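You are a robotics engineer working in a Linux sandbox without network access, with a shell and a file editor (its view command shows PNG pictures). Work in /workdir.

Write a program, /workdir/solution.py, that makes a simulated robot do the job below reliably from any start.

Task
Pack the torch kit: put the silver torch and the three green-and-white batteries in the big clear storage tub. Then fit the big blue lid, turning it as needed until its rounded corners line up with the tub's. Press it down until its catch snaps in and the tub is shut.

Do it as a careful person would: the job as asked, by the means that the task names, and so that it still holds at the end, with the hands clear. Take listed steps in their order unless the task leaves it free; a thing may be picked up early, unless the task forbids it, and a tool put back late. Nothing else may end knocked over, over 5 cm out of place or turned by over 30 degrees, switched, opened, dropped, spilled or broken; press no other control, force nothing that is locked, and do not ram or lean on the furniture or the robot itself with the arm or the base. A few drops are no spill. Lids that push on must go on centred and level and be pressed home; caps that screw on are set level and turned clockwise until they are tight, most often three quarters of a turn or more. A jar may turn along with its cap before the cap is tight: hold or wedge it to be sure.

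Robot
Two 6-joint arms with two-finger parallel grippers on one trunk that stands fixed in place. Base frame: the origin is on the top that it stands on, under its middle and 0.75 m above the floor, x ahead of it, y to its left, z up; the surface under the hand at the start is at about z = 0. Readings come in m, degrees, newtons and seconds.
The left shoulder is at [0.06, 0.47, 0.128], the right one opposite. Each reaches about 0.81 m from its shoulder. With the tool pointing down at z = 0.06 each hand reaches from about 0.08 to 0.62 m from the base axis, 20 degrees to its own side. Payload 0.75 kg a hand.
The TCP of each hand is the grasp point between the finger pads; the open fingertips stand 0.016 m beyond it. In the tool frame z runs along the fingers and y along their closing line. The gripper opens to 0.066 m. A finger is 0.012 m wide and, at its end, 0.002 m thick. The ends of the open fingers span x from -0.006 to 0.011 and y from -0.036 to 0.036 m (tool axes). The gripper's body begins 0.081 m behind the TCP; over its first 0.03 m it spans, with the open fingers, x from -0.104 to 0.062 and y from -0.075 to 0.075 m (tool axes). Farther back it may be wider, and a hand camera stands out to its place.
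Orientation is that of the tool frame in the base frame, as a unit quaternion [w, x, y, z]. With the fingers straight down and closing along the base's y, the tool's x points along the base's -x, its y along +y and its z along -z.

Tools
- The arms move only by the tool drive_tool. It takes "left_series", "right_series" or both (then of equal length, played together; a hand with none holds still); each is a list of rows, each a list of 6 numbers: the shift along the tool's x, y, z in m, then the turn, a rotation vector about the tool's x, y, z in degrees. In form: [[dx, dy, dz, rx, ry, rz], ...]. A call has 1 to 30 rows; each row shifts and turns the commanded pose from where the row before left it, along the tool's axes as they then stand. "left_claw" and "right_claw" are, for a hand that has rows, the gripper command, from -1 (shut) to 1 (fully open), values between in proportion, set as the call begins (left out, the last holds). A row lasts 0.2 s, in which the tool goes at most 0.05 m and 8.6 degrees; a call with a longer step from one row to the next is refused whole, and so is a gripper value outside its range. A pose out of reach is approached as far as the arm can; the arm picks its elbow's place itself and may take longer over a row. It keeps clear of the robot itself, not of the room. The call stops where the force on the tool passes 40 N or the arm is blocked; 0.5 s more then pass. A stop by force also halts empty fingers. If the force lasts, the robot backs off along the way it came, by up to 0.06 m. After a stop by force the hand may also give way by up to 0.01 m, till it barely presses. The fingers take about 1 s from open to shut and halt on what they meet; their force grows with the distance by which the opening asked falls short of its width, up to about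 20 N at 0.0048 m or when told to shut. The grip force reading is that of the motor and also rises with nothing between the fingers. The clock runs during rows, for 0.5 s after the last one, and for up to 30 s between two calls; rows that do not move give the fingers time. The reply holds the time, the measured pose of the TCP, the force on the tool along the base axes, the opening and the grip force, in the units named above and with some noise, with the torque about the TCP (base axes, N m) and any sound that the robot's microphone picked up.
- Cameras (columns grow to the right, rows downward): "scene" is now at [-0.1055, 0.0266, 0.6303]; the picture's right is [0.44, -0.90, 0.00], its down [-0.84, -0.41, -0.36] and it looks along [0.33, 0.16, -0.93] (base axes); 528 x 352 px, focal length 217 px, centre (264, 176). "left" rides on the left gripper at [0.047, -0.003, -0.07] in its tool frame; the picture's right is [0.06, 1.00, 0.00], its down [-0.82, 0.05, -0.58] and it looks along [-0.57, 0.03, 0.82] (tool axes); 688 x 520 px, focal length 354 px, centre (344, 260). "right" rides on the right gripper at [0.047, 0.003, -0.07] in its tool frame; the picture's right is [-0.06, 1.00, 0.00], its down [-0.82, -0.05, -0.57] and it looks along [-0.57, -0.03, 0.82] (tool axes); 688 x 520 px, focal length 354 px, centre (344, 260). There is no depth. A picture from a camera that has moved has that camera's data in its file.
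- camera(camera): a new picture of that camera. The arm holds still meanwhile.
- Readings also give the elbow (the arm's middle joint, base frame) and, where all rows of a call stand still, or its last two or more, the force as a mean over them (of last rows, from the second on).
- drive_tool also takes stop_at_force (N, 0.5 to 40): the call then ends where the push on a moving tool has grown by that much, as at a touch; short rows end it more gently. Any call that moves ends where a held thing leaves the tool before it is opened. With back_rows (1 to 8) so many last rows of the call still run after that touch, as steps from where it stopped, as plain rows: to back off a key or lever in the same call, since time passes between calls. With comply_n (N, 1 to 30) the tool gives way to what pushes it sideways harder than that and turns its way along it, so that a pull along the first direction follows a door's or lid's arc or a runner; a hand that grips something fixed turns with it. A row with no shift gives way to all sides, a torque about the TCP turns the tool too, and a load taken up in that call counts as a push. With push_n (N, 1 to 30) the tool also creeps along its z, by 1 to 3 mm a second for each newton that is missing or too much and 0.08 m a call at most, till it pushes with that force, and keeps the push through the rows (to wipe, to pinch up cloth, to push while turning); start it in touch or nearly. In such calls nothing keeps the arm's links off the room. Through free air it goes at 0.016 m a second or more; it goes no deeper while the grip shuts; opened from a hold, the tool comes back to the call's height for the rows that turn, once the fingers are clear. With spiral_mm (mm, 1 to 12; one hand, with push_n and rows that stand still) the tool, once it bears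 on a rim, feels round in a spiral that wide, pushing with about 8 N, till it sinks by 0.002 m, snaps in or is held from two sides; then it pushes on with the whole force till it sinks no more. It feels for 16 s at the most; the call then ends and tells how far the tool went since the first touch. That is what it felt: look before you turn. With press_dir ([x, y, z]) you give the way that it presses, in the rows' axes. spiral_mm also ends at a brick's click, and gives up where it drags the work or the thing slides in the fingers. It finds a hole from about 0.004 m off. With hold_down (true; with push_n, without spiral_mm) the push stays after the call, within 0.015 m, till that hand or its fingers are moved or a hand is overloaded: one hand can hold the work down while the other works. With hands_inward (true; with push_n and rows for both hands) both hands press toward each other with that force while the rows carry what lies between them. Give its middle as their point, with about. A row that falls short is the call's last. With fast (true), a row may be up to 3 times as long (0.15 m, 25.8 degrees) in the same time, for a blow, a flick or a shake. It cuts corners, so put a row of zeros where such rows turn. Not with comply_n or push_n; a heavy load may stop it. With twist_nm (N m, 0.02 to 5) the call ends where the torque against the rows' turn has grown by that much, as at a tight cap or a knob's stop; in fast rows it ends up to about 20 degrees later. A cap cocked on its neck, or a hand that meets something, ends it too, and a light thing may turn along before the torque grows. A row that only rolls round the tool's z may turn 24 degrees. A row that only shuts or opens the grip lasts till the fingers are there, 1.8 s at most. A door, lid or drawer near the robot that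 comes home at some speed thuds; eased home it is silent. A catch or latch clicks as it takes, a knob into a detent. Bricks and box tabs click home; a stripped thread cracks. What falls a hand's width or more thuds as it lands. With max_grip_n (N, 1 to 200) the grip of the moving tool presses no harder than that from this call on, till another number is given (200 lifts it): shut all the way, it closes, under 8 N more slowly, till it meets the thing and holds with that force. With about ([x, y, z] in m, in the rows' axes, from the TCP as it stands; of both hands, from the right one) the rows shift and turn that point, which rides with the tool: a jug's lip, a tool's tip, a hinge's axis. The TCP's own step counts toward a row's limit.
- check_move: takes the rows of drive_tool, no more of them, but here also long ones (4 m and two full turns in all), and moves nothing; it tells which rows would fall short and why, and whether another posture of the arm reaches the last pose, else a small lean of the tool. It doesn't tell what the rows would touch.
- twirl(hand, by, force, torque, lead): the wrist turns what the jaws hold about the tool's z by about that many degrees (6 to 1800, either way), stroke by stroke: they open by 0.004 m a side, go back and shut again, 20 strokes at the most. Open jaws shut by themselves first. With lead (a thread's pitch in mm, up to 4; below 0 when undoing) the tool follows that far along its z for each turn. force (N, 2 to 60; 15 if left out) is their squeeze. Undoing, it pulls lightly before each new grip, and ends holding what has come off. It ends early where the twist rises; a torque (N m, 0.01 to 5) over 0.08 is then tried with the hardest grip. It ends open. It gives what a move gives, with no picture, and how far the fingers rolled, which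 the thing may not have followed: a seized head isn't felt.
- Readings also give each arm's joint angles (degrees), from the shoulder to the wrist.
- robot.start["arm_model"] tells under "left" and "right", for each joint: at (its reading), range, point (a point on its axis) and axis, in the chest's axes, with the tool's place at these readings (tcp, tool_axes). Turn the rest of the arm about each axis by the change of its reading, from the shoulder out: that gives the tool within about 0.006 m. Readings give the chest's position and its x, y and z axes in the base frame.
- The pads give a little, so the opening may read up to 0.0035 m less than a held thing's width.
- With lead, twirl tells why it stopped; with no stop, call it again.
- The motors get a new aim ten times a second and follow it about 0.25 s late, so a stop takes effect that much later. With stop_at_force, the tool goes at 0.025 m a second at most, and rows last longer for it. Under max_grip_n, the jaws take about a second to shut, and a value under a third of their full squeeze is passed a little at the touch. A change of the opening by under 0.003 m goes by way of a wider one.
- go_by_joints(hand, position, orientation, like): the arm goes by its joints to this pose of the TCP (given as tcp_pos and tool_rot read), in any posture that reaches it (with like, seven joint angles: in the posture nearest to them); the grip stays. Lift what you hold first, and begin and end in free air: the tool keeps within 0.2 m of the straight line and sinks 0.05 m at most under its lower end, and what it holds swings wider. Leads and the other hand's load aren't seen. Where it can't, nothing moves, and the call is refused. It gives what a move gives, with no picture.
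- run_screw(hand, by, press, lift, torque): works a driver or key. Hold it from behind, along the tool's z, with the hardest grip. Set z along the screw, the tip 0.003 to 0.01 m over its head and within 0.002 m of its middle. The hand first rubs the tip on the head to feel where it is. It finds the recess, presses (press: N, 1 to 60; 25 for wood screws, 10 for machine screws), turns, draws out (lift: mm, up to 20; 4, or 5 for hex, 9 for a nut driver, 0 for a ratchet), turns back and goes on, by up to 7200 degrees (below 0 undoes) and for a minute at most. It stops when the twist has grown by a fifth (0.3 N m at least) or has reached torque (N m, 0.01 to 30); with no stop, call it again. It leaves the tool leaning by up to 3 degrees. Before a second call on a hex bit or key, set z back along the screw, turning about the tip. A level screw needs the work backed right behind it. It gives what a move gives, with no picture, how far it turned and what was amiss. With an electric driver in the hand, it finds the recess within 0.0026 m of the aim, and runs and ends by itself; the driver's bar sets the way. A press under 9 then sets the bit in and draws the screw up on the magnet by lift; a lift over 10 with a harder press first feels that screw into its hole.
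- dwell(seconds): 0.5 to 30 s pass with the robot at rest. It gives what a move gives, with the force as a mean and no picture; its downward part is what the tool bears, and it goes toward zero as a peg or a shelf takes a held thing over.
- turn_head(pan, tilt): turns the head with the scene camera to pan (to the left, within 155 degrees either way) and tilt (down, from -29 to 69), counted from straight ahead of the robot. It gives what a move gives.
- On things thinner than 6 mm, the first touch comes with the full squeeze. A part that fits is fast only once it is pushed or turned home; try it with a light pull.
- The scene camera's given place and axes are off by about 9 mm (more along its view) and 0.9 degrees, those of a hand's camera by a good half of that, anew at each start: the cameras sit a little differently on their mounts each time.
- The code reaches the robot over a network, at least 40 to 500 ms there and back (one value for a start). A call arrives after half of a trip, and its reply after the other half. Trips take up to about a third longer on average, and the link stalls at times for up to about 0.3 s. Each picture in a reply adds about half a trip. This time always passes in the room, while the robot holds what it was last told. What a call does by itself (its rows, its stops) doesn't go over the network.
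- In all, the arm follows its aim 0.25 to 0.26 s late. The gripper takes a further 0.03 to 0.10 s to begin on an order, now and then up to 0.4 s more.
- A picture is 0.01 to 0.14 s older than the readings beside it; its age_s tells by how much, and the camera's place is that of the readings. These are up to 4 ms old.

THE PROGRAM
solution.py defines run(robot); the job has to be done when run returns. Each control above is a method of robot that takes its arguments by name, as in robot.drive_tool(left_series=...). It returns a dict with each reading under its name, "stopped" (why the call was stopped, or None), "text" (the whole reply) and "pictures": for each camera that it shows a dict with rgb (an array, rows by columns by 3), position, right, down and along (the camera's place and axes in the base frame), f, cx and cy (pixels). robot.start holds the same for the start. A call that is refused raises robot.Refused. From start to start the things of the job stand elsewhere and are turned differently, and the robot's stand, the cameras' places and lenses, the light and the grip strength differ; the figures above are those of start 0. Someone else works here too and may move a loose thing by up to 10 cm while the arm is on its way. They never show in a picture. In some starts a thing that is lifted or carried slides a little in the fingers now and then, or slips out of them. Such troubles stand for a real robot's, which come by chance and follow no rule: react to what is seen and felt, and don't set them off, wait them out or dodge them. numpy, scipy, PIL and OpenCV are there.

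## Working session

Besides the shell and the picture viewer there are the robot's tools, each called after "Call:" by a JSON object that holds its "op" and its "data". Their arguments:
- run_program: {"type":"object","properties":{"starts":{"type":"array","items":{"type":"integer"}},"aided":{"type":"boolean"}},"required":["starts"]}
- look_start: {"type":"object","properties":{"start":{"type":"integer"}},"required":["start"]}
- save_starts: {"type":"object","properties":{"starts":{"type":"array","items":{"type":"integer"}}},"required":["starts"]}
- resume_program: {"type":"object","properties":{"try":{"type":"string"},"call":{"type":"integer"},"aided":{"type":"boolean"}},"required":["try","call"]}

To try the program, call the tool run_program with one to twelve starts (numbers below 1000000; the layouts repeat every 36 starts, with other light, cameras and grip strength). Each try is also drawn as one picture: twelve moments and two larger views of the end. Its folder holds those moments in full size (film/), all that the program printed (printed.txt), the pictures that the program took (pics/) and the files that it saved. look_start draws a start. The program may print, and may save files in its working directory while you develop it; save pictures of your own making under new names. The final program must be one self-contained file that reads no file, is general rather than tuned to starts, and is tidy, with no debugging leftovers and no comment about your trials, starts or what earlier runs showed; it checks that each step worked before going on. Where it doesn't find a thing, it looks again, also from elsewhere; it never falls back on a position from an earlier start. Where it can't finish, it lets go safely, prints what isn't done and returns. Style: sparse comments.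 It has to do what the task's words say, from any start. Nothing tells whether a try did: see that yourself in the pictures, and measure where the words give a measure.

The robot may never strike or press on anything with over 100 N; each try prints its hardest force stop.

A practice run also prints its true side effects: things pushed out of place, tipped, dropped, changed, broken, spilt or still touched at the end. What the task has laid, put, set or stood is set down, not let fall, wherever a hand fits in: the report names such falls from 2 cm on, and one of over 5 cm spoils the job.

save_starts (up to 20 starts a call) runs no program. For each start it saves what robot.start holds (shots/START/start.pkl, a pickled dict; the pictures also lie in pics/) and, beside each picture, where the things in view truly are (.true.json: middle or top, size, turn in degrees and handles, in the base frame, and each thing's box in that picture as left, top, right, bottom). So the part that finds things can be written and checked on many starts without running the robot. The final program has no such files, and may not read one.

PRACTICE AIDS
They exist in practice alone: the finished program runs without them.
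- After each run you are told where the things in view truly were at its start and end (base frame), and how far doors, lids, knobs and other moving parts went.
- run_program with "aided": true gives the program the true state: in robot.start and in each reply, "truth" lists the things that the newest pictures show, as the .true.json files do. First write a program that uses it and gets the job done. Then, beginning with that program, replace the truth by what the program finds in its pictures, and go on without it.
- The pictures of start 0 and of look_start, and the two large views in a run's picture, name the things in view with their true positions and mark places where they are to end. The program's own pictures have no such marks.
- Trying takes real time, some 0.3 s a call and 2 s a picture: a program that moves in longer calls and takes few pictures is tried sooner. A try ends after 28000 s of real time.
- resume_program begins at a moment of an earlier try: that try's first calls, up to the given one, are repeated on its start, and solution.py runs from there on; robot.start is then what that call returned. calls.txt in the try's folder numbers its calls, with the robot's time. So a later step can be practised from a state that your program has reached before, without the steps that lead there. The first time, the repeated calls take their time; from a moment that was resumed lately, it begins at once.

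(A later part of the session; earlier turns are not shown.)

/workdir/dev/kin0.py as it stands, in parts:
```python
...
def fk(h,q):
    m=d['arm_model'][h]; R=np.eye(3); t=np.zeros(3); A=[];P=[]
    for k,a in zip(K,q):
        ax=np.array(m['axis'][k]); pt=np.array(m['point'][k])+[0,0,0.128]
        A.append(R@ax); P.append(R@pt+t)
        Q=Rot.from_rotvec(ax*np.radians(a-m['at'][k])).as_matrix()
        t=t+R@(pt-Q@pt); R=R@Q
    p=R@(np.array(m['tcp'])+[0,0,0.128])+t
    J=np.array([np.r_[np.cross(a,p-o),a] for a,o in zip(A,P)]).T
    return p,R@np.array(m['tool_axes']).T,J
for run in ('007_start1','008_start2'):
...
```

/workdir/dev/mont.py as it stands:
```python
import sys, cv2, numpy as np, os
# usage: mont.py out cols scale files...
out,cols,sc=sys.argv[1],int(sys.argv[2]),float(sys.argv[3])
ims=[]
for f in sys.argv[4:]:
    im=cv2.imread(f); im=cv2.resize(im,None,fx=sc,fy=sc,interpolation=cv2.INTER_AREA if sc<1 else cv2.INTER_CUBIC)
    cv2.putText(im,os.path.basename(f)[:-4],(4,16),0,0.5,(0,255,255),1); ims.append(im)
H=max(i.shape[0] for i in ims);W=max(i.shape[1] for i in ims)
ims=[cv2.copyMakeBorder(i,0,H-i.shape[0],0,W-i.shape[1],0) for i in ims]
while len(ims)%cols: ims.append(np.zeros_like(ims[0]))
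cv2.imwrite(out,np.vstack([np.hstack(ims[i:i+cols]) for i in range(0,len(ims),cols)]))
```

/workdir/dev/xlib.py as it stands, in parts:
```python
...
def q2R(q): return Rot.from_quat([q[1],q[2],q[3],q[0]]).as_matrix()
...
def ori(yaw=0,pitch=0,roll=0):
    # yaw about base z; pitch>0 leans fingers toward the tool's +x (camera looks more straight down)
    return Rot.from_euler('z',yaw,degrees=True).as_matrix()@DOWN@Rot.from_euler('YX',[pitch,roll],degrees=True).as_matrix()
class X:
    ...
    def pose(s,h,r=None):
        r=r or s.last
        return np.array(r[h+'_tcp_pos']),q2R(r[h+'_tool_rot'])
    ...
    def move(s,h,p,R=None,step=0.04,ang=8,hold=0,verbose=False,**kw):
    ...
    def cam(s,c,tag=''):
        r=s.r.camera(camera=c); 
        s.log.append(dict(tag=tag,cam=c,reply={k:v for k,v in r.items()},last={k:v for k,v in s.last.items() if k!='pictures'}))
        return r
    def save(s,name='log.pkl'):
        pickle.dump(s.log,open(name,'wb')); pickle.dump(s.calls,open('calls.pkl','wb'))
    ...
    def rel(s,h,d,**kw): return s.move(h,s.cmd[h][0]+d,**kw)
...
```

```bash
cd /workdir; R=$(ls -d runs/* | tail -1); echo $R; head -8 $R/printed.txt | cut -c1-170; python3 dev/mont.py dev/m.png 4 0.7 $(ls $R/pics/*.png | grep -v 000_ )
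```

```text
runs/012_start2
   grip lid [0.291, -0.213, 0.007] -90.0 0 [0.0, 0.015] tub [([0.29, 0.069], -90.0)] tcp [ 0.2877 -0.3404  0.0218] w 0.0166 F [1.3, -1.3, 2.4]
   up lid [0.293, -0.218, 0.156] -92.0 1 [0.145, 0.167] tub [([0.29, 0.069], -90.0)] tcp [ 0.2806 -0.3427  0.1698] w 0.016 F [3.5, 1.3, -10.4]
   over lid [0.289, 0.07, 0.165] -91.0 2 [0.152, 0.179] tub [([0.29, 0.069], -90.0)] tcp [ 0.2795 -0.0571  0.1775] w 0.016 F [-3.8, -16.4, -5.6]
   down lid [0.292, 0.073, 0.147] -91.0 2 [0.133, 0.161] tub [([0.29, 0.069], -90.0)] tcp [ 0.2841 -0.0544  0.1579] w 0.016 F [0.6, 3.0, 5.6]
   down lid [0.289, 0.07, 0.132] -90.0 2 [0.118, 0.145] tub [([0.29, 0.069], -90.0)] tcp [ 0.2835 -0.0577  0.1431] w 0.016 F [-0.5, 2.3, 6.4]
   down lid [0.291, 0.068, 0.124] -90.0 2 [0.111, 0.137] tub [([0.29, 0.069], -90.0)] tcp [ 0.2856 -0.0587  0.1357] w 0.016 F [0.1, 2.4, 4.6]
   down lid [0.291, 0.068, 0.119] -90.0 2 [0.106, 0.132] tub [([0.29, 0.069], -90.0)] tcp [ 0.286  -0.0598  0.1309] w 0.016 F [0.0, 3.3, 5.4]
   down lid [0.292, 0.068, 0.117] -90.0 2 [0.104, 0.13] tub [([0.29, 0.069], -90.0)] tcp [ 0.2864 -0.0598  0.1286] w 0.016 F [0.4, 2.6, 6.8]
```

View /workdir/dev/m.png

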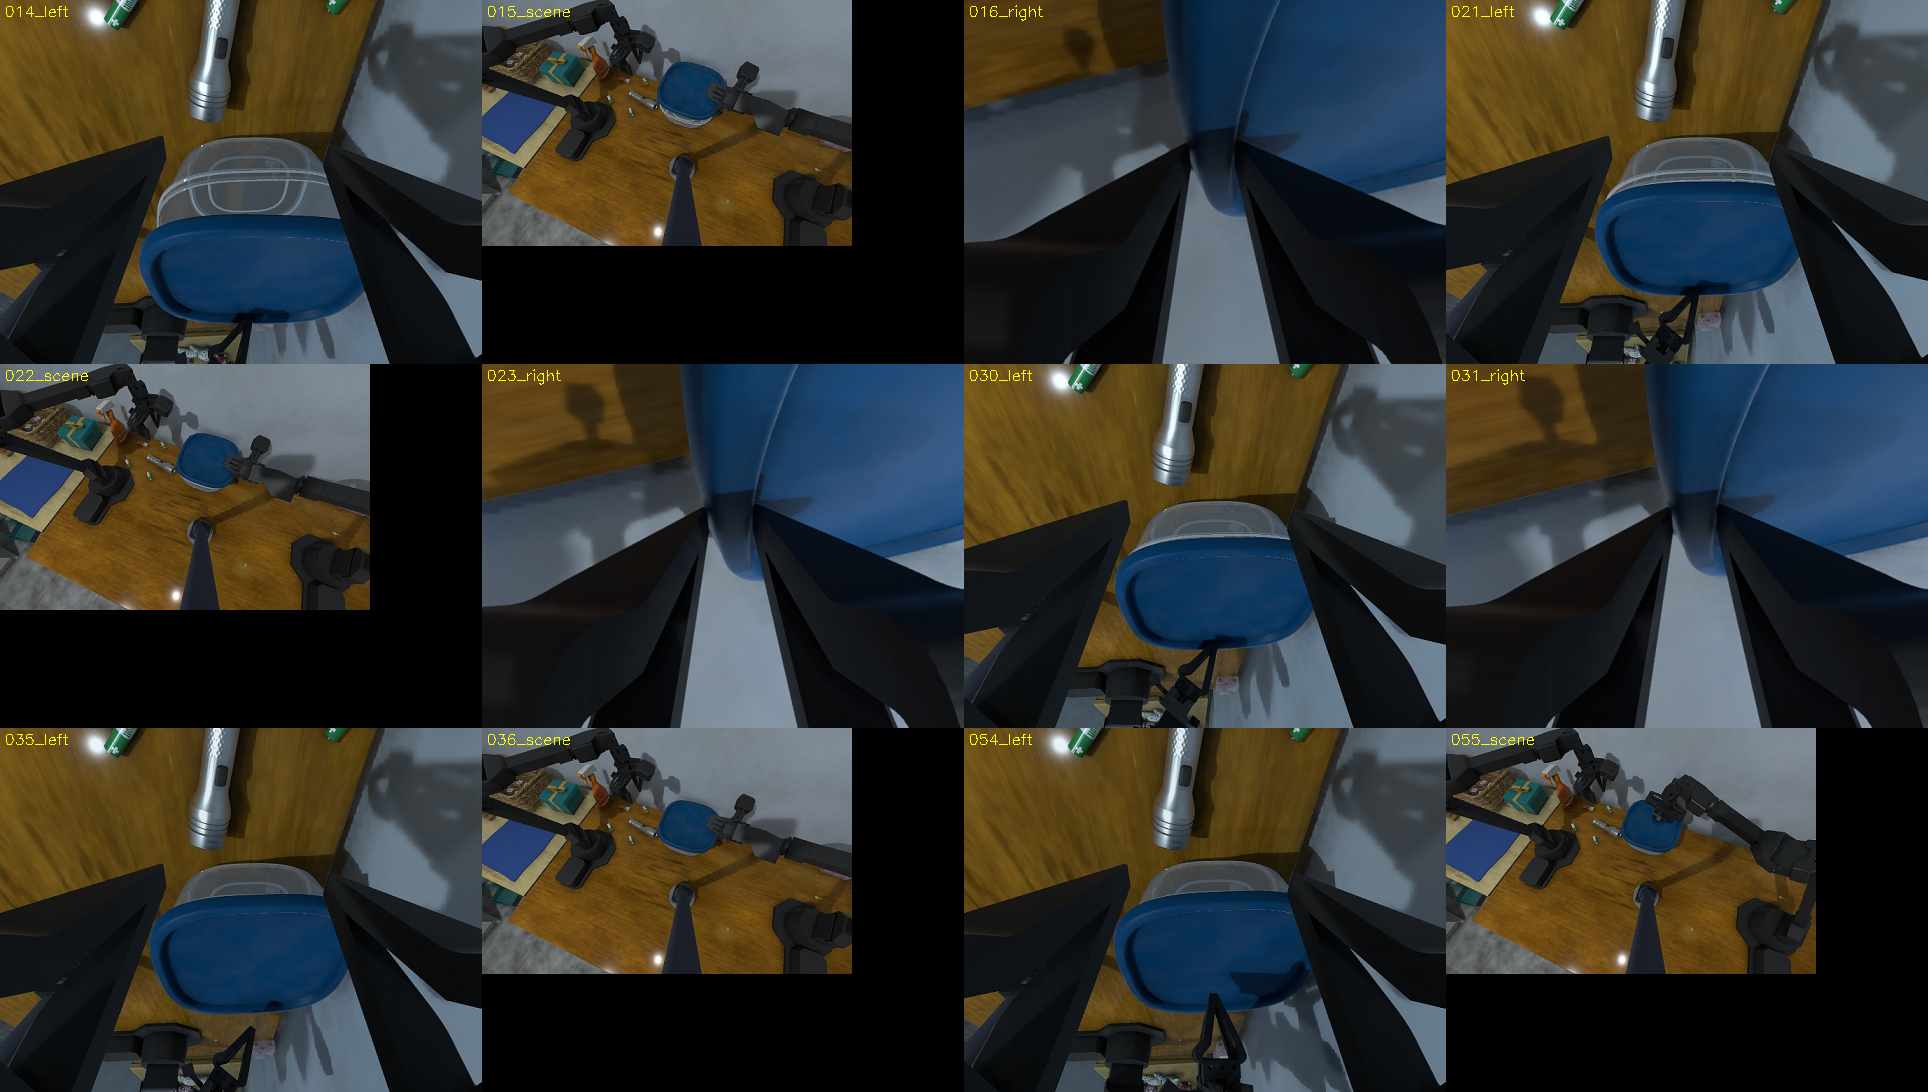

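```bash
cd /workdir; sed -n 10,22p runs/012_start2/calls.txt; cat > dev/e8.py <<'E'
def run(robot):
    x=X(robot)
    h='right'
    def tr(tag=''):
        r=x.last
        t=[t for t in r['truth'] if t['name']=='blue tub lid'][0]
        u=[t for t in r['truth'] if t['name']=='clear storage tub'][0]
        mp,mR=x.pose(h)
        if tag: print('  ',tag,'d',np.round((np.array(t['centre'])-u['centre'])[:2]*1e3),'z',t['centre'][2],'dyaw',t['yaw']-u['yaw'],'tilt',t['tilt'],t['foot_top_z'],'tub',u['centre'][:2],u['tilt'],'tcpz',mp[2],'w',x.last[h+'_width'],'F',r[h+'_ft_force'])
        return t,u
    x.mute=True
    for z in (0.135,0.128,0.124):
        t,u=tr()
        dy=(u['yaw']+OFF[2]-t['yaw']+45)%90-45
        Rz=Rot.from_euler('z',dy,degrees=True).as_matrix()
        c=np.array(t['centre']); p,R=x.cmd[h]
        x.move(h,np.array([u['centre'][0]+OFF[0],u['centre'][1]+OFF[1],z])+Rz@(p-c),Rz@R,step=0.005,hold=3)
    tr('above')
    for i in range(6):
        x.rel(h,[0,0,-0.003],step=0.002); t,u=tr('down')
        if x.pose(h)[0][2]<0.1255: break
    x.rel(h,[0,0,0.004],hold=5,right_claw=-0.1); tr('open')
    x.rel(h,[0,0,0.06],step=0.01)
    t,u=tr('released'); x.cam('left'); x.cam('scene')
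    x.move(h,[t['centre'][0],t['centre'][1]-0.01,0.19],ori(0,0,-22),right_claw=-0.9)
    x.rel(h,[0,0,-0.035],step=0.005); tr('over')
    for i in range(14):
        r=x.rel(h,[0,0,-0.005],step=0.002)
        tr('press')
        if r['stopped'] or r[h+'_ft_force'][2]>28: break
    x.rel(h,[0,0,0.08])
    tr('end')
    x.save()
E
(cat dev/xlib.py dev/e8.py; echo "OFF=(0.006,0.0,0)") > solution.py
```

```text
10 27.4 s camera
11 27.9 s camera
12 28.4 s camera
13 31.4 s drive_tool
14 33.6 s drive_tool
15 35.5 s drive_tool
16 35.9 s camera
17 36.3 s camera
18 36.8 s camera
19 38.4 s drive_tool
20 39.8 s drive_tool
21 41.3 s drive_tool
22 42.9 s drive_tool
```

Call:
{"op": "resume_program", "data": {"try": "012_start2", "call": 14, "aided": true}}

```text
start 2: the program ran to its end; ended at 73 s after 27 calls; force stops 0; side effects: none; picture: runs/013_start2/film.png
truly, at the start (base frame, m): torch middle [0.25, 0.295, 0.022], turned -103.0 degrees; clear storage tub middle [0.29, 0.069, 0.054], turned -90.0 degrees; battery middle [0.167, 0.317, 0.007], turned -136.0 degrees; battery middle [0.37, 0.333, 0.007], turned -126.0 degrees; battery middle [0.196, 0.455, 0.007], turned -127.0 degrees; surface spray bottle trigger middle [0.294, 0.57, 0.18], turned to -0.0 degrees (shut 0.0, open 20.0); eraser middle [0.34, 0.449, 0.006], turned -90.0 degrees; surface spray bottle middle [0.325, 0.57, 0.112], turned 0.0 degrees; pink battery box lid middle [0.37, -0.609, 0.028], turned to -0.0 degrees (shut 0.0, open 110.0); battery middle [0.345, -0.588, 0.011], turned -90.0 degrees; battery middle [0.396, -0.598, 0.011], turned -89.0 degrees; pink battery box middle [0.37, -0.609, 0.011], turned -90.0 degrees; battery middle [0.369, -0.635, 0.011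], turned -93.0 degrees; blue tub lid middle [0.29, -0.221, 0.007], turned -90.0 degrees
truly, at the end (base frame, m): torch middle [0.25, 0.295, 0.022], turned -103.0 degrees; clear storage tub middle [0.291, 0.077, 0.054], turned -90.0 degrees; battery middle [0.167, 0.317, 0.007], turned -136.0 degrees; battery middle [0.37, 0.333, 0.007], turned -126.0 degrees; battery middle [0.196, 0.455, 0.007], turned -127.0 degrees; blue tub lid middle [0.297, 0.08, 0.115], turned -90.0 degrees; eraser middle [0.34, 0.449, 0.006], turned -90.0 degrees; surface spray bottle trigger middle [0.294, 0.57, 0.18], turned to -0.0 degrees (shut 0.0, open 20.0); surface spray bottle middle [0.325, 0.57, 0.112], turned 0.0 degrees
truly, parts that move: surface spray bottle trigger turns from 0 (shut) to 20 (open) degrees: -0 at the start, -0 to -0 on the way, -0 at the end; pink battery box lid turns from 0 (shut) to 110 (open) degrees: -0 at the start, -0 to -0 on the way, -0 at the end
.9, -8.5, 1.5]
   down d [7. 2.] z 0.125 dyaw 0.0 tilt 2 [0.111, 0.138] tub [0.29, 0.069] 0 tcpz 0.1371 w 0.0165 F [-1.8, -3.9, 4.0]
   down d [7. 4.] z 0.124 dyaw 0.0 tilt 3 [0.109, 0.138] tub [0.29, 0.069] 0 tcpz 0.1352 w 0.0165 F [-0.3, 2.8, 5.6]
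   down d [7. 5.] z 0.122 dyaw 0.0 tilt 2 [0.107, 0.136] tub [0.29, 0.069] 0 tcpz 0.1329 w 0.0165 F [-1.0, 2.8, 6.0]
   down d [7. 4.] z 0.119 dyaw 0.0 tilt 1 [0.107, 0.131] tub [0.29, 0.069] 0 tcpz 0.1307 w 0.0165 F [0.1, 2.4, 7.4]
   down d [8. 4.] z 0.117 dyaw 0.0 tilt 1 [0.107, 0.126] tub [0.29, 0.07] 0 tcpz 0.129 w 0.0165 F [-1.4, 2.0, 9.0]
   down d [8. 4.] z 0.117 dyaw 0.0 tilt 1 [0.106, 0.128] tub [0.29, 0.07] 0 tcpz 0.1284 w 0.0164 F [0.6, 8.8, 12.4]
   open d [7. 6.] z 0.115 dyaw 0.0 tilt 0 [0.107, 0.123] tub [0.29, 0.072] 0 tcpz 0.1268 w 0.0301 F [0.7, -3.1, 3.0]
   released d [6. 4.] z 0.115 dyaw 0.0 tilt 0 [0.107, 0.123] tub [0.29, 0.072] 0 tcpz 0.1647 w 0.0303 F [0.4, 0.0, -8.7]
   over d [6. 4.] z 0.115 dyaw 0.0 tilt 0 [0.107, 0.123] tub [0.29, 0.072] 0 tcpz 0.1454 w 0.0044 F [7.4, 14.3, 5.5]
   press d [6. 4.] z 0.115 dyaw 0.0 tilt 0 [0.107, 0.123] tub [0.29, 0.072] 0 tcpz 0.1394 w 0.0044 F [7.6, 14.1, 6.2]
   press d [6. 4.] z 0.115 dyaw 0.0 tilt 0 [0.107, 0.123] tub [0.29, 0.072] 0 tcpz 0.1347 w 0.0044 F [5.9, 13.0, 5.5]
   press d [6. 4.] z 0.115 dyaw 0.0 tilt 0 [0.107, 0.123] tub [0.29, 0.072] 0 tcpz 0.1322 w 0.0043 F [10.8, 19.0, 10.3]
   press d [7. 5.] z 0.115 dyaw 0.0 tilt 0 [0.107, 0.123] tub [0.29, 0.073] 0 tcpz 0.1323 w 0.0043 F [9.0, 16.5, 13.2]
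   press d [6. 5.] z 0.115 dyaw 0.0 tilt 0 [0.107, 0.123] tub [0.291, 0.073] 0 tcpz 0.1322 w 0.0043 F [9.9, 15.8, 15.4]
   press d [6. 5.] z 0.115 dyaw 0.0 tilt 0 [0.107, 0.123] tub [0.291, 0.073] 0 tcpz 0.1322 w 0.0041 F [8.0, 14.0, 17.7]
   press d [7. 5.] z 0.115 dyaw 0.0 tilt 0 [0.107, 0.123] tub [0.291, 0.074] 0 tcpz 0.132 w 0.0041 F [7.2, 13.2, 19.2]
   press d [7. 6.] z 0.115 dyaw 0.0 tilt 0 [0.107, 0.123] tub [0.291, 0.074] 0 tcpz 0.132 w 0.0041 F [5.9, 12.1, 21.0]
   press d [7. 5.] z 0.115 dyaw 1.0 tilt 0 [0.107, 0.123] tub [0.291, 0.075] 0 tcpz 0.1319 w 0.004 F [4.3, 10.0, 22.9]
   press d [7. 5.] z 0.115 dyaw 1.0 tilt 0 [0.107, 0.123] tub [0.291, 0.076] 0 tcpz 0.1317 w 0.0041 F [3.9, 7.3, 26.4]
   press d [7. 6.] z 0.115 dyaw 0.0 tilt 0 [0.107, 0.123] tub [0.291, 0.077] 0 tcpz 0.1316 w 0.0039 F [5.1, 9.5, 28.3]
   end d [6. 3.] z 0.115 dyaw 0.0 tilt 0 [0.107, 0.123] tub [0.291, 0.077] 0 tcpz 0.1763 w 0.0042 F [-11.1, -22.7, -7.6]
```

```bash
cd /workdir; cat > dev/e9.py <<'E'
def run(robot):
    x=X(robot)
    h='right'
    def tr(tag=''):
        r=x.last
        t=[t for t in r['truth'] if t['name']=='blue tub lid'][0]
        u=[t for t in r['truth'] if t['name']=='clear storage tub'][0]
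        mp,mR=x.pose(h)
        if tag: print('  ',tag,'d',np.round((np.array(t['centre'])-u['centre'])[:2]*1e3),'z',t['centre'][2],'dyaw',t['yaw']-u['yaw'],'tilt',t['tilt'],t['foot_top_z'],'tub',u['centre'][:2],'tcpz',mp[2],'w',x.last[h+'_width'],'Fz',r[h+'_ft_force'][2])
        return t,u
    x.mute=True
    def goto(OFF,z,g=1.0):
        t,u=tr()
        dy=(u['yaw']+OFF[2]-t['yaw']+45)%90-45
        Rz=Rot.from_euler('z',dy*0.8,degrees=True).as_matrix()
        c=np.array(t['centre']); p,R=x.cmd[h]
        x.move(h,c+g*(np.array([u['centre'][0]+OFF[0]*1e-3,u['centre'][1]+OFF[1]*1e-3,z])-c)+Rz@(p-c),Rz@R,step=0.004,hold=4)
    for OFF in [(5,0,0),(-5,0,0),(3,0,0),(-3,0,0),(0,5,0),(0,-5,0),(0,3,0),(0,-3,0),(0,0,6),(0,0,-4),(0,0,0)]:
        print('OFF',OFF)
        for z in (0.135,0.128,0.124,0.122): goto(OFF,z)
        tr('above')
        for i in range(7):
            x.rel(h,[0,0,-0.003],step=0.003); t,u=tr()
            if t['centre'][2]<0.1105 or x.last[h+'_ft_force'][2]>10: break
        tr('down')
        x.rel(h,[0,0,0.04],step=0.005)
        if x.last[h+'_width']<0.005: break
    x.save()
E
cat dev/xlib.py dev/e9.py > solution.py
```

```text
(no output)
```

Call:
{"op": "resume_program", "data": {"try": "012_start2", "call": 14, "aided": true}}

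```text
start 2: the program ran to its end; ended at 252 s after 125 calls; force stops 0; side effects: toy tub/cap is still touched; picture: runs/014_start2/film.png
truly, at the start (base frame, m): torch middle [0.25, 0.295, 0.022], turned -103.0 degrees; clear storage tub middle [0.29, 0.069, 0.054], turned -90.0 degrees; battery middle [0.167, 0.317, 0.007], turned -136.0 degrees; battery middle [0.37, 0.333, 0.007], turned -126.0 degrees; battery middle [0.196, 0.455, 0.007], turned -127.0 degrees; surface spray bottle trigger middle [0.294, 0.57, 0.18], turned to -0.0 degrees (shut 0.0, open 20.0); eraser middle [0.34, 0.449, 0.006], turned -90.0 degrees; surface spray bottle middle [0.325, 0.57, 0.112], turned 0.0 degrees; pink battery box lid middle [0.37, -0.609, 0.028], turned to -0.0 degrees (shut 0.0, open 110.0); battery middle [0.345, -0.588, 0.011], turned -90.0 degrees; battery middle [0.396, -0.598, 0.011], turned -89.0 degrees; pink battery box middle [0.37, -0.609, 0.011], turned -90.0 degrees; battery middle [0.369, -0.635, 0.011], turned -93.0 degrees; blue tub lid middle [0.29, -0.221, 0.007], turned -90.0 degrees
truly, at the end (base frame, m): torch middle [0.25, 0.295, 0.022], turned -103.0 degrees; clear storage tub middle [0.289, 0.059, 0.054], turned -89.0 degrees; battery middle [0.167, 0.317, 0.007], turned -136.0 degrees; battery middle [0.37, 0.333, 0.007], turned -126.0 degrees; battery middle [0.196, 0.455, 0.007], turned -127.0 degrees; blue tub lid middle [0.289, 0.058, 0.121], turned -89.0 degrees; eraser middle [0.34, 0.449, 0.006], turned -90.0 degrees; surface spray bottle trigger middle [0.294, 0.57, 0.18], turned to -0.0 degrees (shut 0.0, open 20.0); surface spray bottle middle [0.325, 0.57, 0.112], turned 0.0 degrees
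truly, parts that move: surface spray bottle trigger turns from 0 (shut) to 20 (open) degrees: -0 at the start, -0 to -0 on the way, -0 at the end; pink battery box lid turns from 0 (shut) to 110 (open) degrees: -0 at the start, -0 to -0 on the way, -0 at the end
OFF (5, 0, 0)
   above d [6. 0.] z 0.123 dyaw 0.0 tilt 2 [0.111, 0.135] tub [0.29, 0.069] tcpz 0.1359 w 0.0165 Fz -0.1
   down d [6. 5.] z 0.117 dyaw 0.0 tilt 1 [0.108, 0.126] tub [0.29, 0.069] tcpz 0.1289 w 0.0164 Fz 11.6
OFF (-5, 0, 0)
   above d [-7. -1.] z 0.124 dyaw 0.0 tilt 0 [0.115, 0.133] tub [0.291, 0.069] tcpz 0.1387 w 0.0159 Fz 1.5
   down d [-5.  0.] z 0.116 dyaw 0.0 tilt 1 [0.106, 0.126] tub [0.291, 0.069] tcpz 0.1281 w 0.0159 Fz 7.0
OFF (3, 0, 0)
   above d [3. 0.] z 0.126 dyaw 0.0 tilt 0 [0.118, 0.134] tub [0.289, 0.067] tcpz 0.1411 w 0.0157 Fz 1.8
   down d [ 4. -1.] z 0.119 dyaw 0.0 tilt 1 [0.108, 0.129] tub [0.289, 0.067] tcpz 0.1309 w 0.0157 Fz 6.5
OFF (-3, 0, 0)
   above d [-4.  0.] z 0.128 dyaw 0.0 tilt 0 [0.12, 0.135] tub [0.289, 0.067] tcpz 0.142 w 0.0157 Fz 1.2
   down d [-4.  1.] z 0.116 dyaw 0.0 tilt 1 [0.106, 0.126] tub [0.289, 0.067] tcpz 0.1288 w 0.0157 Fz 6.2
OFF (0, 5, 0)
   above d [1. 5.] z 0.128 dyaw 0.0 tilt 1 [0.118, 0.139] tub [0.288, 0.066] tcpz 0.1423 w 0.0157 Fz 5.1
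   down d [2. 5.] z 0.116 dyaw 0.0 tilt 0 [0.108, 0.125] tub [0.288, 0.067] tcpz 0.13 w 0.0156 Fz 11.8
OFF (0, -5, 0)
   above d [ 0. -6.] z 0.125 dyaw 0.0 tilt 2 [0.111, 0.139] tub [0.288, 0.067] tcpz 0.1441 w 0.0156 Fz -0.6
   down d [-1. -5.] z 0.12 dyaw 0.0 tilt 1 [0.111, 0.13] tub [0.288, 0.067] tcpz 0.1361 w 0.0156 Fz 5.0
OFF (0, 3, 0)
   above d [-1.  3.] z 0.12 dyaw 0.0 tilt 1 [0.111, 0.128] tub [0.288, 0.067] tcpz 0.1349 w 0.0154 Fz 5.0
   down d [0. 2.] z 0.11 dyaw 0.0 tilt 1 [0.1, 0.119] tub [0.289, 0.068] tcpz 0.1253 w 0.0154 Fz 6.7
OFF (0, -3, 0)
   above d [ 0. -2.] z 0.128 dyaw 0.0 tilt 1 [0.119, 0.137] tub [0.288, 0.066] tcpz 0.1462 w 0.0145 Fz 4.9
   down d [ 0. -2.] z 0.11 dyaw 0.0 tilt 0 [0.102, 0.117] tub [0.288, 0.066] tcpz 0.1276 w 0.0144 Fz 5.9
OFF (0, 0, 6)
   above d [0. 0.] z 0.124 dyaw 6.0 tilt 4 [0.106, 0.143] tub [0.288, 0.063] tcpz 0.1512 w 0.0144 Fz 0.6
   down d [0. 0.] z 0.12 dyaw 6.0 tilt 3 [0.106, 0.134] tub [0.288, 0.063] tcpz 0.1436 w 0.0144 Fz 5.9
OFF (0, 0, -4)
   above d [-1.  0.] z 0.119 dyaw -4.0 tilt 2 [0.105, 0.133] tub [0.288, 0.06] tcpz 0.1334 w 0.0122 Fz 3.0
   down d [0. 2.] z 0.113 dyaw -4.0 tilt 3 [0.098, 0.128] tub [0.289, 0.062] tcpz 0.1254 w 0.0125 Fz 11.9
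OFF (0, 0, 0)
   above d [0. 0.] z 0.127 dyaw 0.0 tilt 4 [0.11, 0.145] tub [0.289, 0.06] tcpz 0.1373 w 0.0118 Fz 4.7
   down d [0. 1.] z 0.117 dyaw 0.0 tilt 5 [0.098, 0.136] tub [0.289, 0.06] tcpz 0.1253 w 0.0118 Fz 12.4
```

```bash
cd /workdir; R=$(ls -d runs/* | tail -1); echo $R; head -12 $R/printed.txt | cut -c1-170
```

```text
runs/014_start2
OFF (5, 0, 0)
   above d [6. 0.] z 0.123 dyaw 0.0 tilt 2 [0.111, 0.135] tub [0.29, 0.069] tcpz 0.1359 w 0.0165 Fz -0.1
   down d [6. 5.] z 0.117 dyaw 0.0 tilt 1 [0.108, 0.126] tub [0.29, 0.069] tcpz 0.1289 w 0.0164 Fz 11.6
OFF (-5, 0, 0)
   above d [-7. -1.] z 0.124 dyaw 0.0 tilt 0 [0.115, 0.133] tub [0.291, 0.069] tcpz 0.1387 w 0.0159 Fz 1.5
   down d [-5.  0.] z 0.116 dyaw 0.0 tilt 1 [0.106, 0.126] tub [0.291, 0.069] tcpz 0.1281 w 0.0159 Fz 7.0
OFF (3, 0, 0)
   above d [3. 0.] z 0.126 dyaw 0.0 tilt 0 [0.118, 0.134] tub [0.289, 0.067] tcpz 0.1411 w 0.0157 Fz 1.8
   down d [ 4. -1.] z 0.119 dyaw 0.0 tilt 1 [0.108, 0.129] tub [0.289, 0.067] tcpz 0.1309 w 0.0157 Fz 6.5
OFF (-3, 0, 0)
   above d [-4.  0.] z 0.128 dyaw 0.0 tilt 0 [0.12, 0.135] tub [0.289, 0.067] tcpz 0.142 w 0.0157 Fz 1.2
   down d [-4.  1.] z 0.116 dyaw 0.0 tilt 1 [0.106, 0.126] tub [0.289, 0.067] tcpz 0.1288 w 0.0157 Fz 6.2
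```

```bash
mkdir -p /workdir/src; cd /workdir; cat > src/a_geom.py <<'E'
"""Packs a torch and three batteries into a clear tub, then fits its lid and presses it shut."""
import itertools
from dataclasses import dataclass, field

import cv2
import numpy as np
from scipy import ndimage
from scipy.spatial.transform import Rotation

rad = np.radians
UP = np.array([0.0, 0.0, 1.0])
DOWN = np.diag([-1.0, 1.0, -1.0])


# ---------------------------------------------------------------- geometry

def turn(axis, angle):
    """Rotation matrices about x, y or z for any array of angles."""
    angle = np.asarray(angle, float)
    k = "xyz".index(axis)
    i, j = (k + 1) % 3, (k + 2) % 3
    m = np.zeros(angle.shape + (3, 3))
    m[..., k, k] = 1
    m[..., i, i] = m[..., j, j] = np.cos(angle)
    m[..., j, i] = np.sin(angle)
    m[..., i, j] = -np.sin(angle)
    return m


def attitude(yaw, roll=0.0, pitch=0.0):
    """Tool pointing down, turned by yaw, leaned across its jaws by roll and along them by pitch."""
    return turn("z", yaw) @ DOWN @ turn("x", roll) @ turn("y", pitch)


def rotvec(m):
    return Rotation.from_matrix(m).as_rotvec()


def matrix(v):
    return Rotation.from_rotvec(v).as_matrix()


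def wrap(angle, period=2 * np.pi):
    return (angle + period / 2) % period - period / 2


def norm(v):
    return np.linalg.norm(v, axis=-1)


def heading(angle):
    return np.stack([np.cos(angle), np.sin(angle), np.zeros_like(angle, float)], -1)


def grid(*values):
    return [g.ravel() for g in np.meshgrid(*values, indexing="ij")]


def to_segment(points, a, b):
    ab = b - a
    t = np.clip(((points - a) * ab).sum(-1) / ((ab * ab).sum(-1) + 1e-12), 0, 1)
    return norm(points - a - t[..., None] * ab)


def line(p0, r0, p1, r1, shares):
    """Poses along the straight way between two poses."""
    shares = np.asarray(shares, float)[:, None]
    return p0 + shares * (p1 - p0), r0 @ matrix(shares * rotvec(r0.T @ r1))


class Linkage:
    """Kinematics of one arm. Angles: azimuth, upper arm, elbow, forearm roll, wrist bend, tool roll."""

    def __init__(self, model, chest):
        used = [0, 1, 3, 4, 5, 6]
        points = np.array(model["point"])[used] + chest
        tcp = np.array(model["tcp"]) + chest
        self.shoulder = points[1]
        self.upper = norm(points[2] - points[1])
        self.fore = norm(points[4] - points[2])
        self.hand = norm(tcp - points[4])
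        q = self.inverse(tcp, np.array(model["tool_axes"]).T)
        sign = np.sign((self.axes(q) * np.array(model["axis"])[used]).sum(-1))
        travel = rad(np.array(model["range"])[used] - np.array(model["at"])[used, None])
        ends = q[:, None] + sign[:, None] * travel
        self.low, self.high = ends.min(1) + rad(3), ends.max(1) - rad(3)
        self.low[2], self.low[4] = rad(22), rad(15)

    def joints(self, q):
        plane = turn("z", q[..., 0])
        elbow = self.shoulder + self.upper * (plane @ turn("y", q[..., 1]))[..., 2]
        forearm = plane @ turn("y", q[..., 1] + q[..., 2])
        return elbow, elbow + self.fore * forearm[..., 2], forearm

    def forward(self, q):
        _, wrist, forearm = self.joints(q)
        r = forearm @ turn("z", q[..., 3]) @ turn("y", q[..., 4]) @ turn("z", q[..., 5])
        return wrist + self.hand * r[..., 2], r

    def axes(self, q):
        forearm = self.joints(q)[2]
        bend = forearm @ turn("z", q[3])
        return np.array([UP, forearm[:, 1], forearm[:, 1], forearm[:, 2], bend[:, 1], self.forward(q)[1][:, 2]])

    def inverse(self, p, r):
        w = p - self.hand * r[..., 2] - self.shoulder
        azimuth = np.arctan2(w[..., 1], w[..., 0])
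        cos = ((w * w).sum(-1) - self.upper ** 2 - self.fore ** 2) / (2 * self.upper * self.fore)
        elbow = np.arccos(np.clip(cos, -1, 1))
        upper = np.arctan2(norm(w[..., :2]), w[..., 2]) - np.arctan2(
            self.fore * np.sin(elbow), self.upper + self.fore * np.cos(elbow))
        m = np.swapaxes(turn("z", azimuth) @ turn("y", upper + elbow), -1, -2) @ r
        return np.stack([azimuth, upper, elbow, np.arctan2(m[..., 1, 2], m[..., 0, 2]),
                         np.arccos(np.clip(m[..., 2, 2], -1, 1)), np.arctan2(m[..., 2, 1], -m[..., 2, 0])], -1)

    def within(self, q):
        return ((q >= self.low) & (q <= self.high)).all(-1)
E
cat > dev/e10.py <<'E'
def look(eye,target,spin=0):
    # tool pose whose camera at eye looks at target; spin: picture roll
    d=np.array(target,float)-eye; d/=norm(d)
    yaw=np.arctan2(d[1],d[0]) if norm(d[:2])>0.05 else 0
    off=np.arccos(-d[2])
    R=attitude(yaw,0,rad(35)-off)
    R=matrix(d*rad(spin))@R
    return np.array(eye)-R@[0.047,0,-0.07],R
def run(robot):
    x=X(robot); x.mute=True
    T={t['name']:t for t in robot.start['truth']}
    tub=np.array(T['clear storage tub']['centre']); lid=np.array(T['blue tub lid']['centre'])
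    K={h:Linkage(robot.start['arm_model'][h],np.array(robot.start['chest position'])) for h in ('left','right')}
    rng=np.random.default_rng(SEED)
    box=np.array([[a,b,c] for a in (-0.11,0.062) for b in (-0.08,0.08) for c in (-0.08,-0.2)]+[[0,-.04,.016],[0,.04,.016]])
    def safe(h,q):
        p,R=K[h].forward(q); P=p[:,None]+np.einsum('nij,kj->nki',R,box); el,wr,_=K[h].joints(q)
        return K[h].within(q).all() and P[...,0].max()<0.405 and P[...,2].min()>0.14 and norm(P[...,:2]).min()>0.09 and P[...,1].max()<0.46 and norm((P-K[h].shoulder)[...,:2]).min()>0.13 and wr[:,0].max()<0.37
    def go(h,p,R):
        q0=K[h].inverse(*x.cmd[h]); q1=K[h].inverse(p,R)
        n=int(np.ceil(np.abs(q1-q0).sum()/rad(5)))+1
        qs=q0+np.linspace(0,1,n+1)[1:,None]*(q1-q0)
        if not safe(h,qs[min(3,n-1):]): return False
        rows=[];cur=x.cmd[h]
        for pp,RR in zip(*K[h].forward(qs)):
            rows+=x.rows(h,pp,RR,step=0.045,frm=cur); cur=(pp,RR)
        if any('every row' not in robot.check_move(**{h+'_series':x.rows(h,p,R,n=1)})['text'] for _ in (0,)): return False
        while rows:
            r=robot.drive_tool(**{h+'_series':rows[:30]}); rows=rows[30:]; x.last=r
            if r['stopped']: print(r['stopped']); x.save(); raise SystemExit
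        x.calls.append(dict(h=h,p=p,R=R,frm=x.cmd[h],kw={},r={k:v for k,v in r.items() if k not in ('pictures','text')}))
        x.cmd[h]=(p,R); return True
    def views(h,tg,n):
        k=0
        for tries in range(5000):
            az=rng.uniform(-np.pi,np.pi); off=rad(rng.uniform(0,58)); dist=rng.uniform(0.27,0.42)
            eye=tg+dist*(heading(az)*np.sin(off)+UP*np.cos(off))
            p,R=look(eye,tg,rng.uniform(-60,60) if off>rad(25) else rng.uniform(-180,180))
            R2=R@turn('y',rad(-4)); p=eye-R2@[0.047,0,-0.07]
            if go(h,p,R2):
                x.cam(h,'view'); k+=1
                if k>=n: break
    x.move('right',[0.27,-0.42,0.3],ori(0))
    x.cam('scene')
    views('left',tub,16)
    x.move('left',[0.2,0.33,0.28],ori(-60))
    views('right',lid,12); views('right',tub,4)
    x.move('right',[0.25,-0.3,0.26],ori(0))
    # small random moves: friction data
    for h,p in (('right',[0.25,-0.15,0.2]),('left',[0.2,0.25,0.2])):
        x.move(h,p,ori(0,-20 if h=='right' else 0,-9))
        q=K[h].inverse(*x.cmd[h])
        for i in range(25):
            pp,RR=K[h].forward(q+rad(rng.uniform(-1.6,1.6,6)))
            x.move(h,pp,RR)
            if i%8==7: x.move(h,pp,RR,hold=20)
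    if HAND:
        x.move('left',[0.2,0.22,0.27],ori(-90,-50))
        for y in (0,90,45):
            x.move('right',[0.2,-0.1,0.2],ori(y)); x.cam('left','hand'); x.cam('scene','hand')
        x.move('right',[0.3,-0.25,0.2],ori(0,-60),right_claw=-0.9)
        x.rel('right',[0.08,0,0],step=0.01); x.mute=False
        x.rel('right',[0.06,0,0],step=0.002,stop_at_force=12); print(x.pose('right')); x.cam('scene','wall'); x.cam('right','wall')
        x.rel('right',[-0.1,0,0],step=0.01)
    x.save()
SEED=int(time.time())%1000
HAND=True
E
cat src/a_geom.py dev/xlib.py dev/e10.py > solution.py; python3 -c "
import pickle,solution as s, numpy as np
d=pickle.load(open('shots/3/start.pkl','rb'))
for h in ('left','right'):
    K=s.Linkage(d['arm_model'][h],np.array(d['chest position'])); print(np.degrees([K.low,K.high]))
    q=K.inverse(np.array(d[h+'_tcp_pos']),s.q2R(d[h+'_tool_rot'])); print(np.degrees(q),d[h+'_joint angles'],K.forward(q)[0],K.joints(q)[0],d[h+'_elbow'])
"
```

```text
[[-172.017   -89.7728   22.     -171.9603   15.     -172.0425]
 [ 171.983    78.2272  163.769   172.0397  122.9857  171.9575]]
[-59.6812  21.5398  52.639    0.0533 106.5883 -59.5517] [59.7, 10.3, 0.0, 63.9, 0.0, 106.6, 59.5] [0.2612 0.1263 0.2946] [0.1167 0.3731 0.4125] [0.1139, 0.371, 0.4138]
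[[-171.9936  -89.7766   22.     -172.038    15.     -171.9646]
 [ 172.0064   78.2234  163.8009  171.962   122.9645  172.0354]]
[ 59.8447  24.1368  48.9578   0.0099 107.5736  59.8476] [59.8, 12.9, 0.0, 60.1, 0.0, 107.7, 59.7] [ 0.2658 -0.1157  0.2947] [ 0.1228 -0.3618  0.4072] [0.123, -0.3605, 0.4076]
```

Call:
{"op": "run_program", "data": {"starts": [6], "aided": true}}

```text
start 6: the program ran to its end; ended at 344 s after 191 calls; force stops 0; side effects: none; picture: runs/015_start6/film.png
truly, at the start (base frame, m): torch middle [0.231, 0.139, 0.022], turned 47.0 degrees; clear storage tub middle [0.29, -0.08, 0.054], turned -90.0 degrees; battery middle [0.108, 0.202, 0.007], turned -67.0 degrees; battery middle [0.271, 0.286, 0.007], turned 160.0 degrees; battery middle [0.17, 0.259, 0.007], turned -30.0 degrees; eraser middle [0.34, 0.3, 0.006], turned -90.0 degrees; surface spray bottle middle [0.325, 0.57, 0.112], turned 0.0 degrees; blue tub lid middle [0.29, -0.37, 0.007], turned -90.0 degrees
truly, at the end (base frame, m): torch middle [0.231, 0.139, 0.022], turned 47.0 degrees; clear storage tub middle [0.29, -0.08, 0.054], turned -90.0 degrees; battery middle [0.108, 0.202, 0.007], turned -67.0 degrees; battery middle [0.271, 0.286, 0.007], turned 160.0 degrees; battery middle [0.17, 0.259, 0.007], turned -30.0 degrees; blue tub lid middle [0.29, -0.37, 0.007], turned -90.0 degrees; eraser middle [0.34, 0.3, 0.006], turned -90.0 degrees; battery middle [0.344, -0.588, 0.011], turned -90.0 degrees; pink battery box lid middle [0.37, -0.61, 0.028], turned to -0.0 degrees (shut 0.0, open 110.0); battery middle [0.396, -0.598, 0.011], turned -89.0 degrees; surface spray bottle middle [0.325, 0.57, 0.112], turned 0.0 degrees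; pink battery box middle [0.37, -0.61, 0.011], turned -90.0 degrees; battery middle [0.369, -0.635, 0.011], turned -93.0 degrees
truly, parts that move: pink battery box lid turns from 0 (shut) to 110 (open) degrees: -0 at the start, -0 to -0 on the way, -0 at the end; surface spray bottle trigger turns from 0 (shut) to 20 (open) degrees: -0 at the start, -0 to -0 on the way, -0 at the end
right t 340.1 cmd [ 0.44 -0.25  0.2 ] err mm [-27.   -2.8   1. ] rot [ 0.7  0.4 -0.4] F [-2.9, 0.7, 1.8] w 0.0028 g 0.0 : the force on the tool changed by as mu
(array([ 0.413 , -0.2528,  0.201 ]), array([[-0.5061,  0.0064,  0.8624],
       [ 0.0144,  0.9999,  0.001 ],
       [-0.8623,  0.0129, -0.5062]]))
right t 343.6 cmd [ 0.313 -0.25   0.2  ] err mm [1.8 0.3 0.9] rot [ 0.2  0.1 -0. ] F [6.0, 9.4, -0.3] w 0.0028 g 0.1
```

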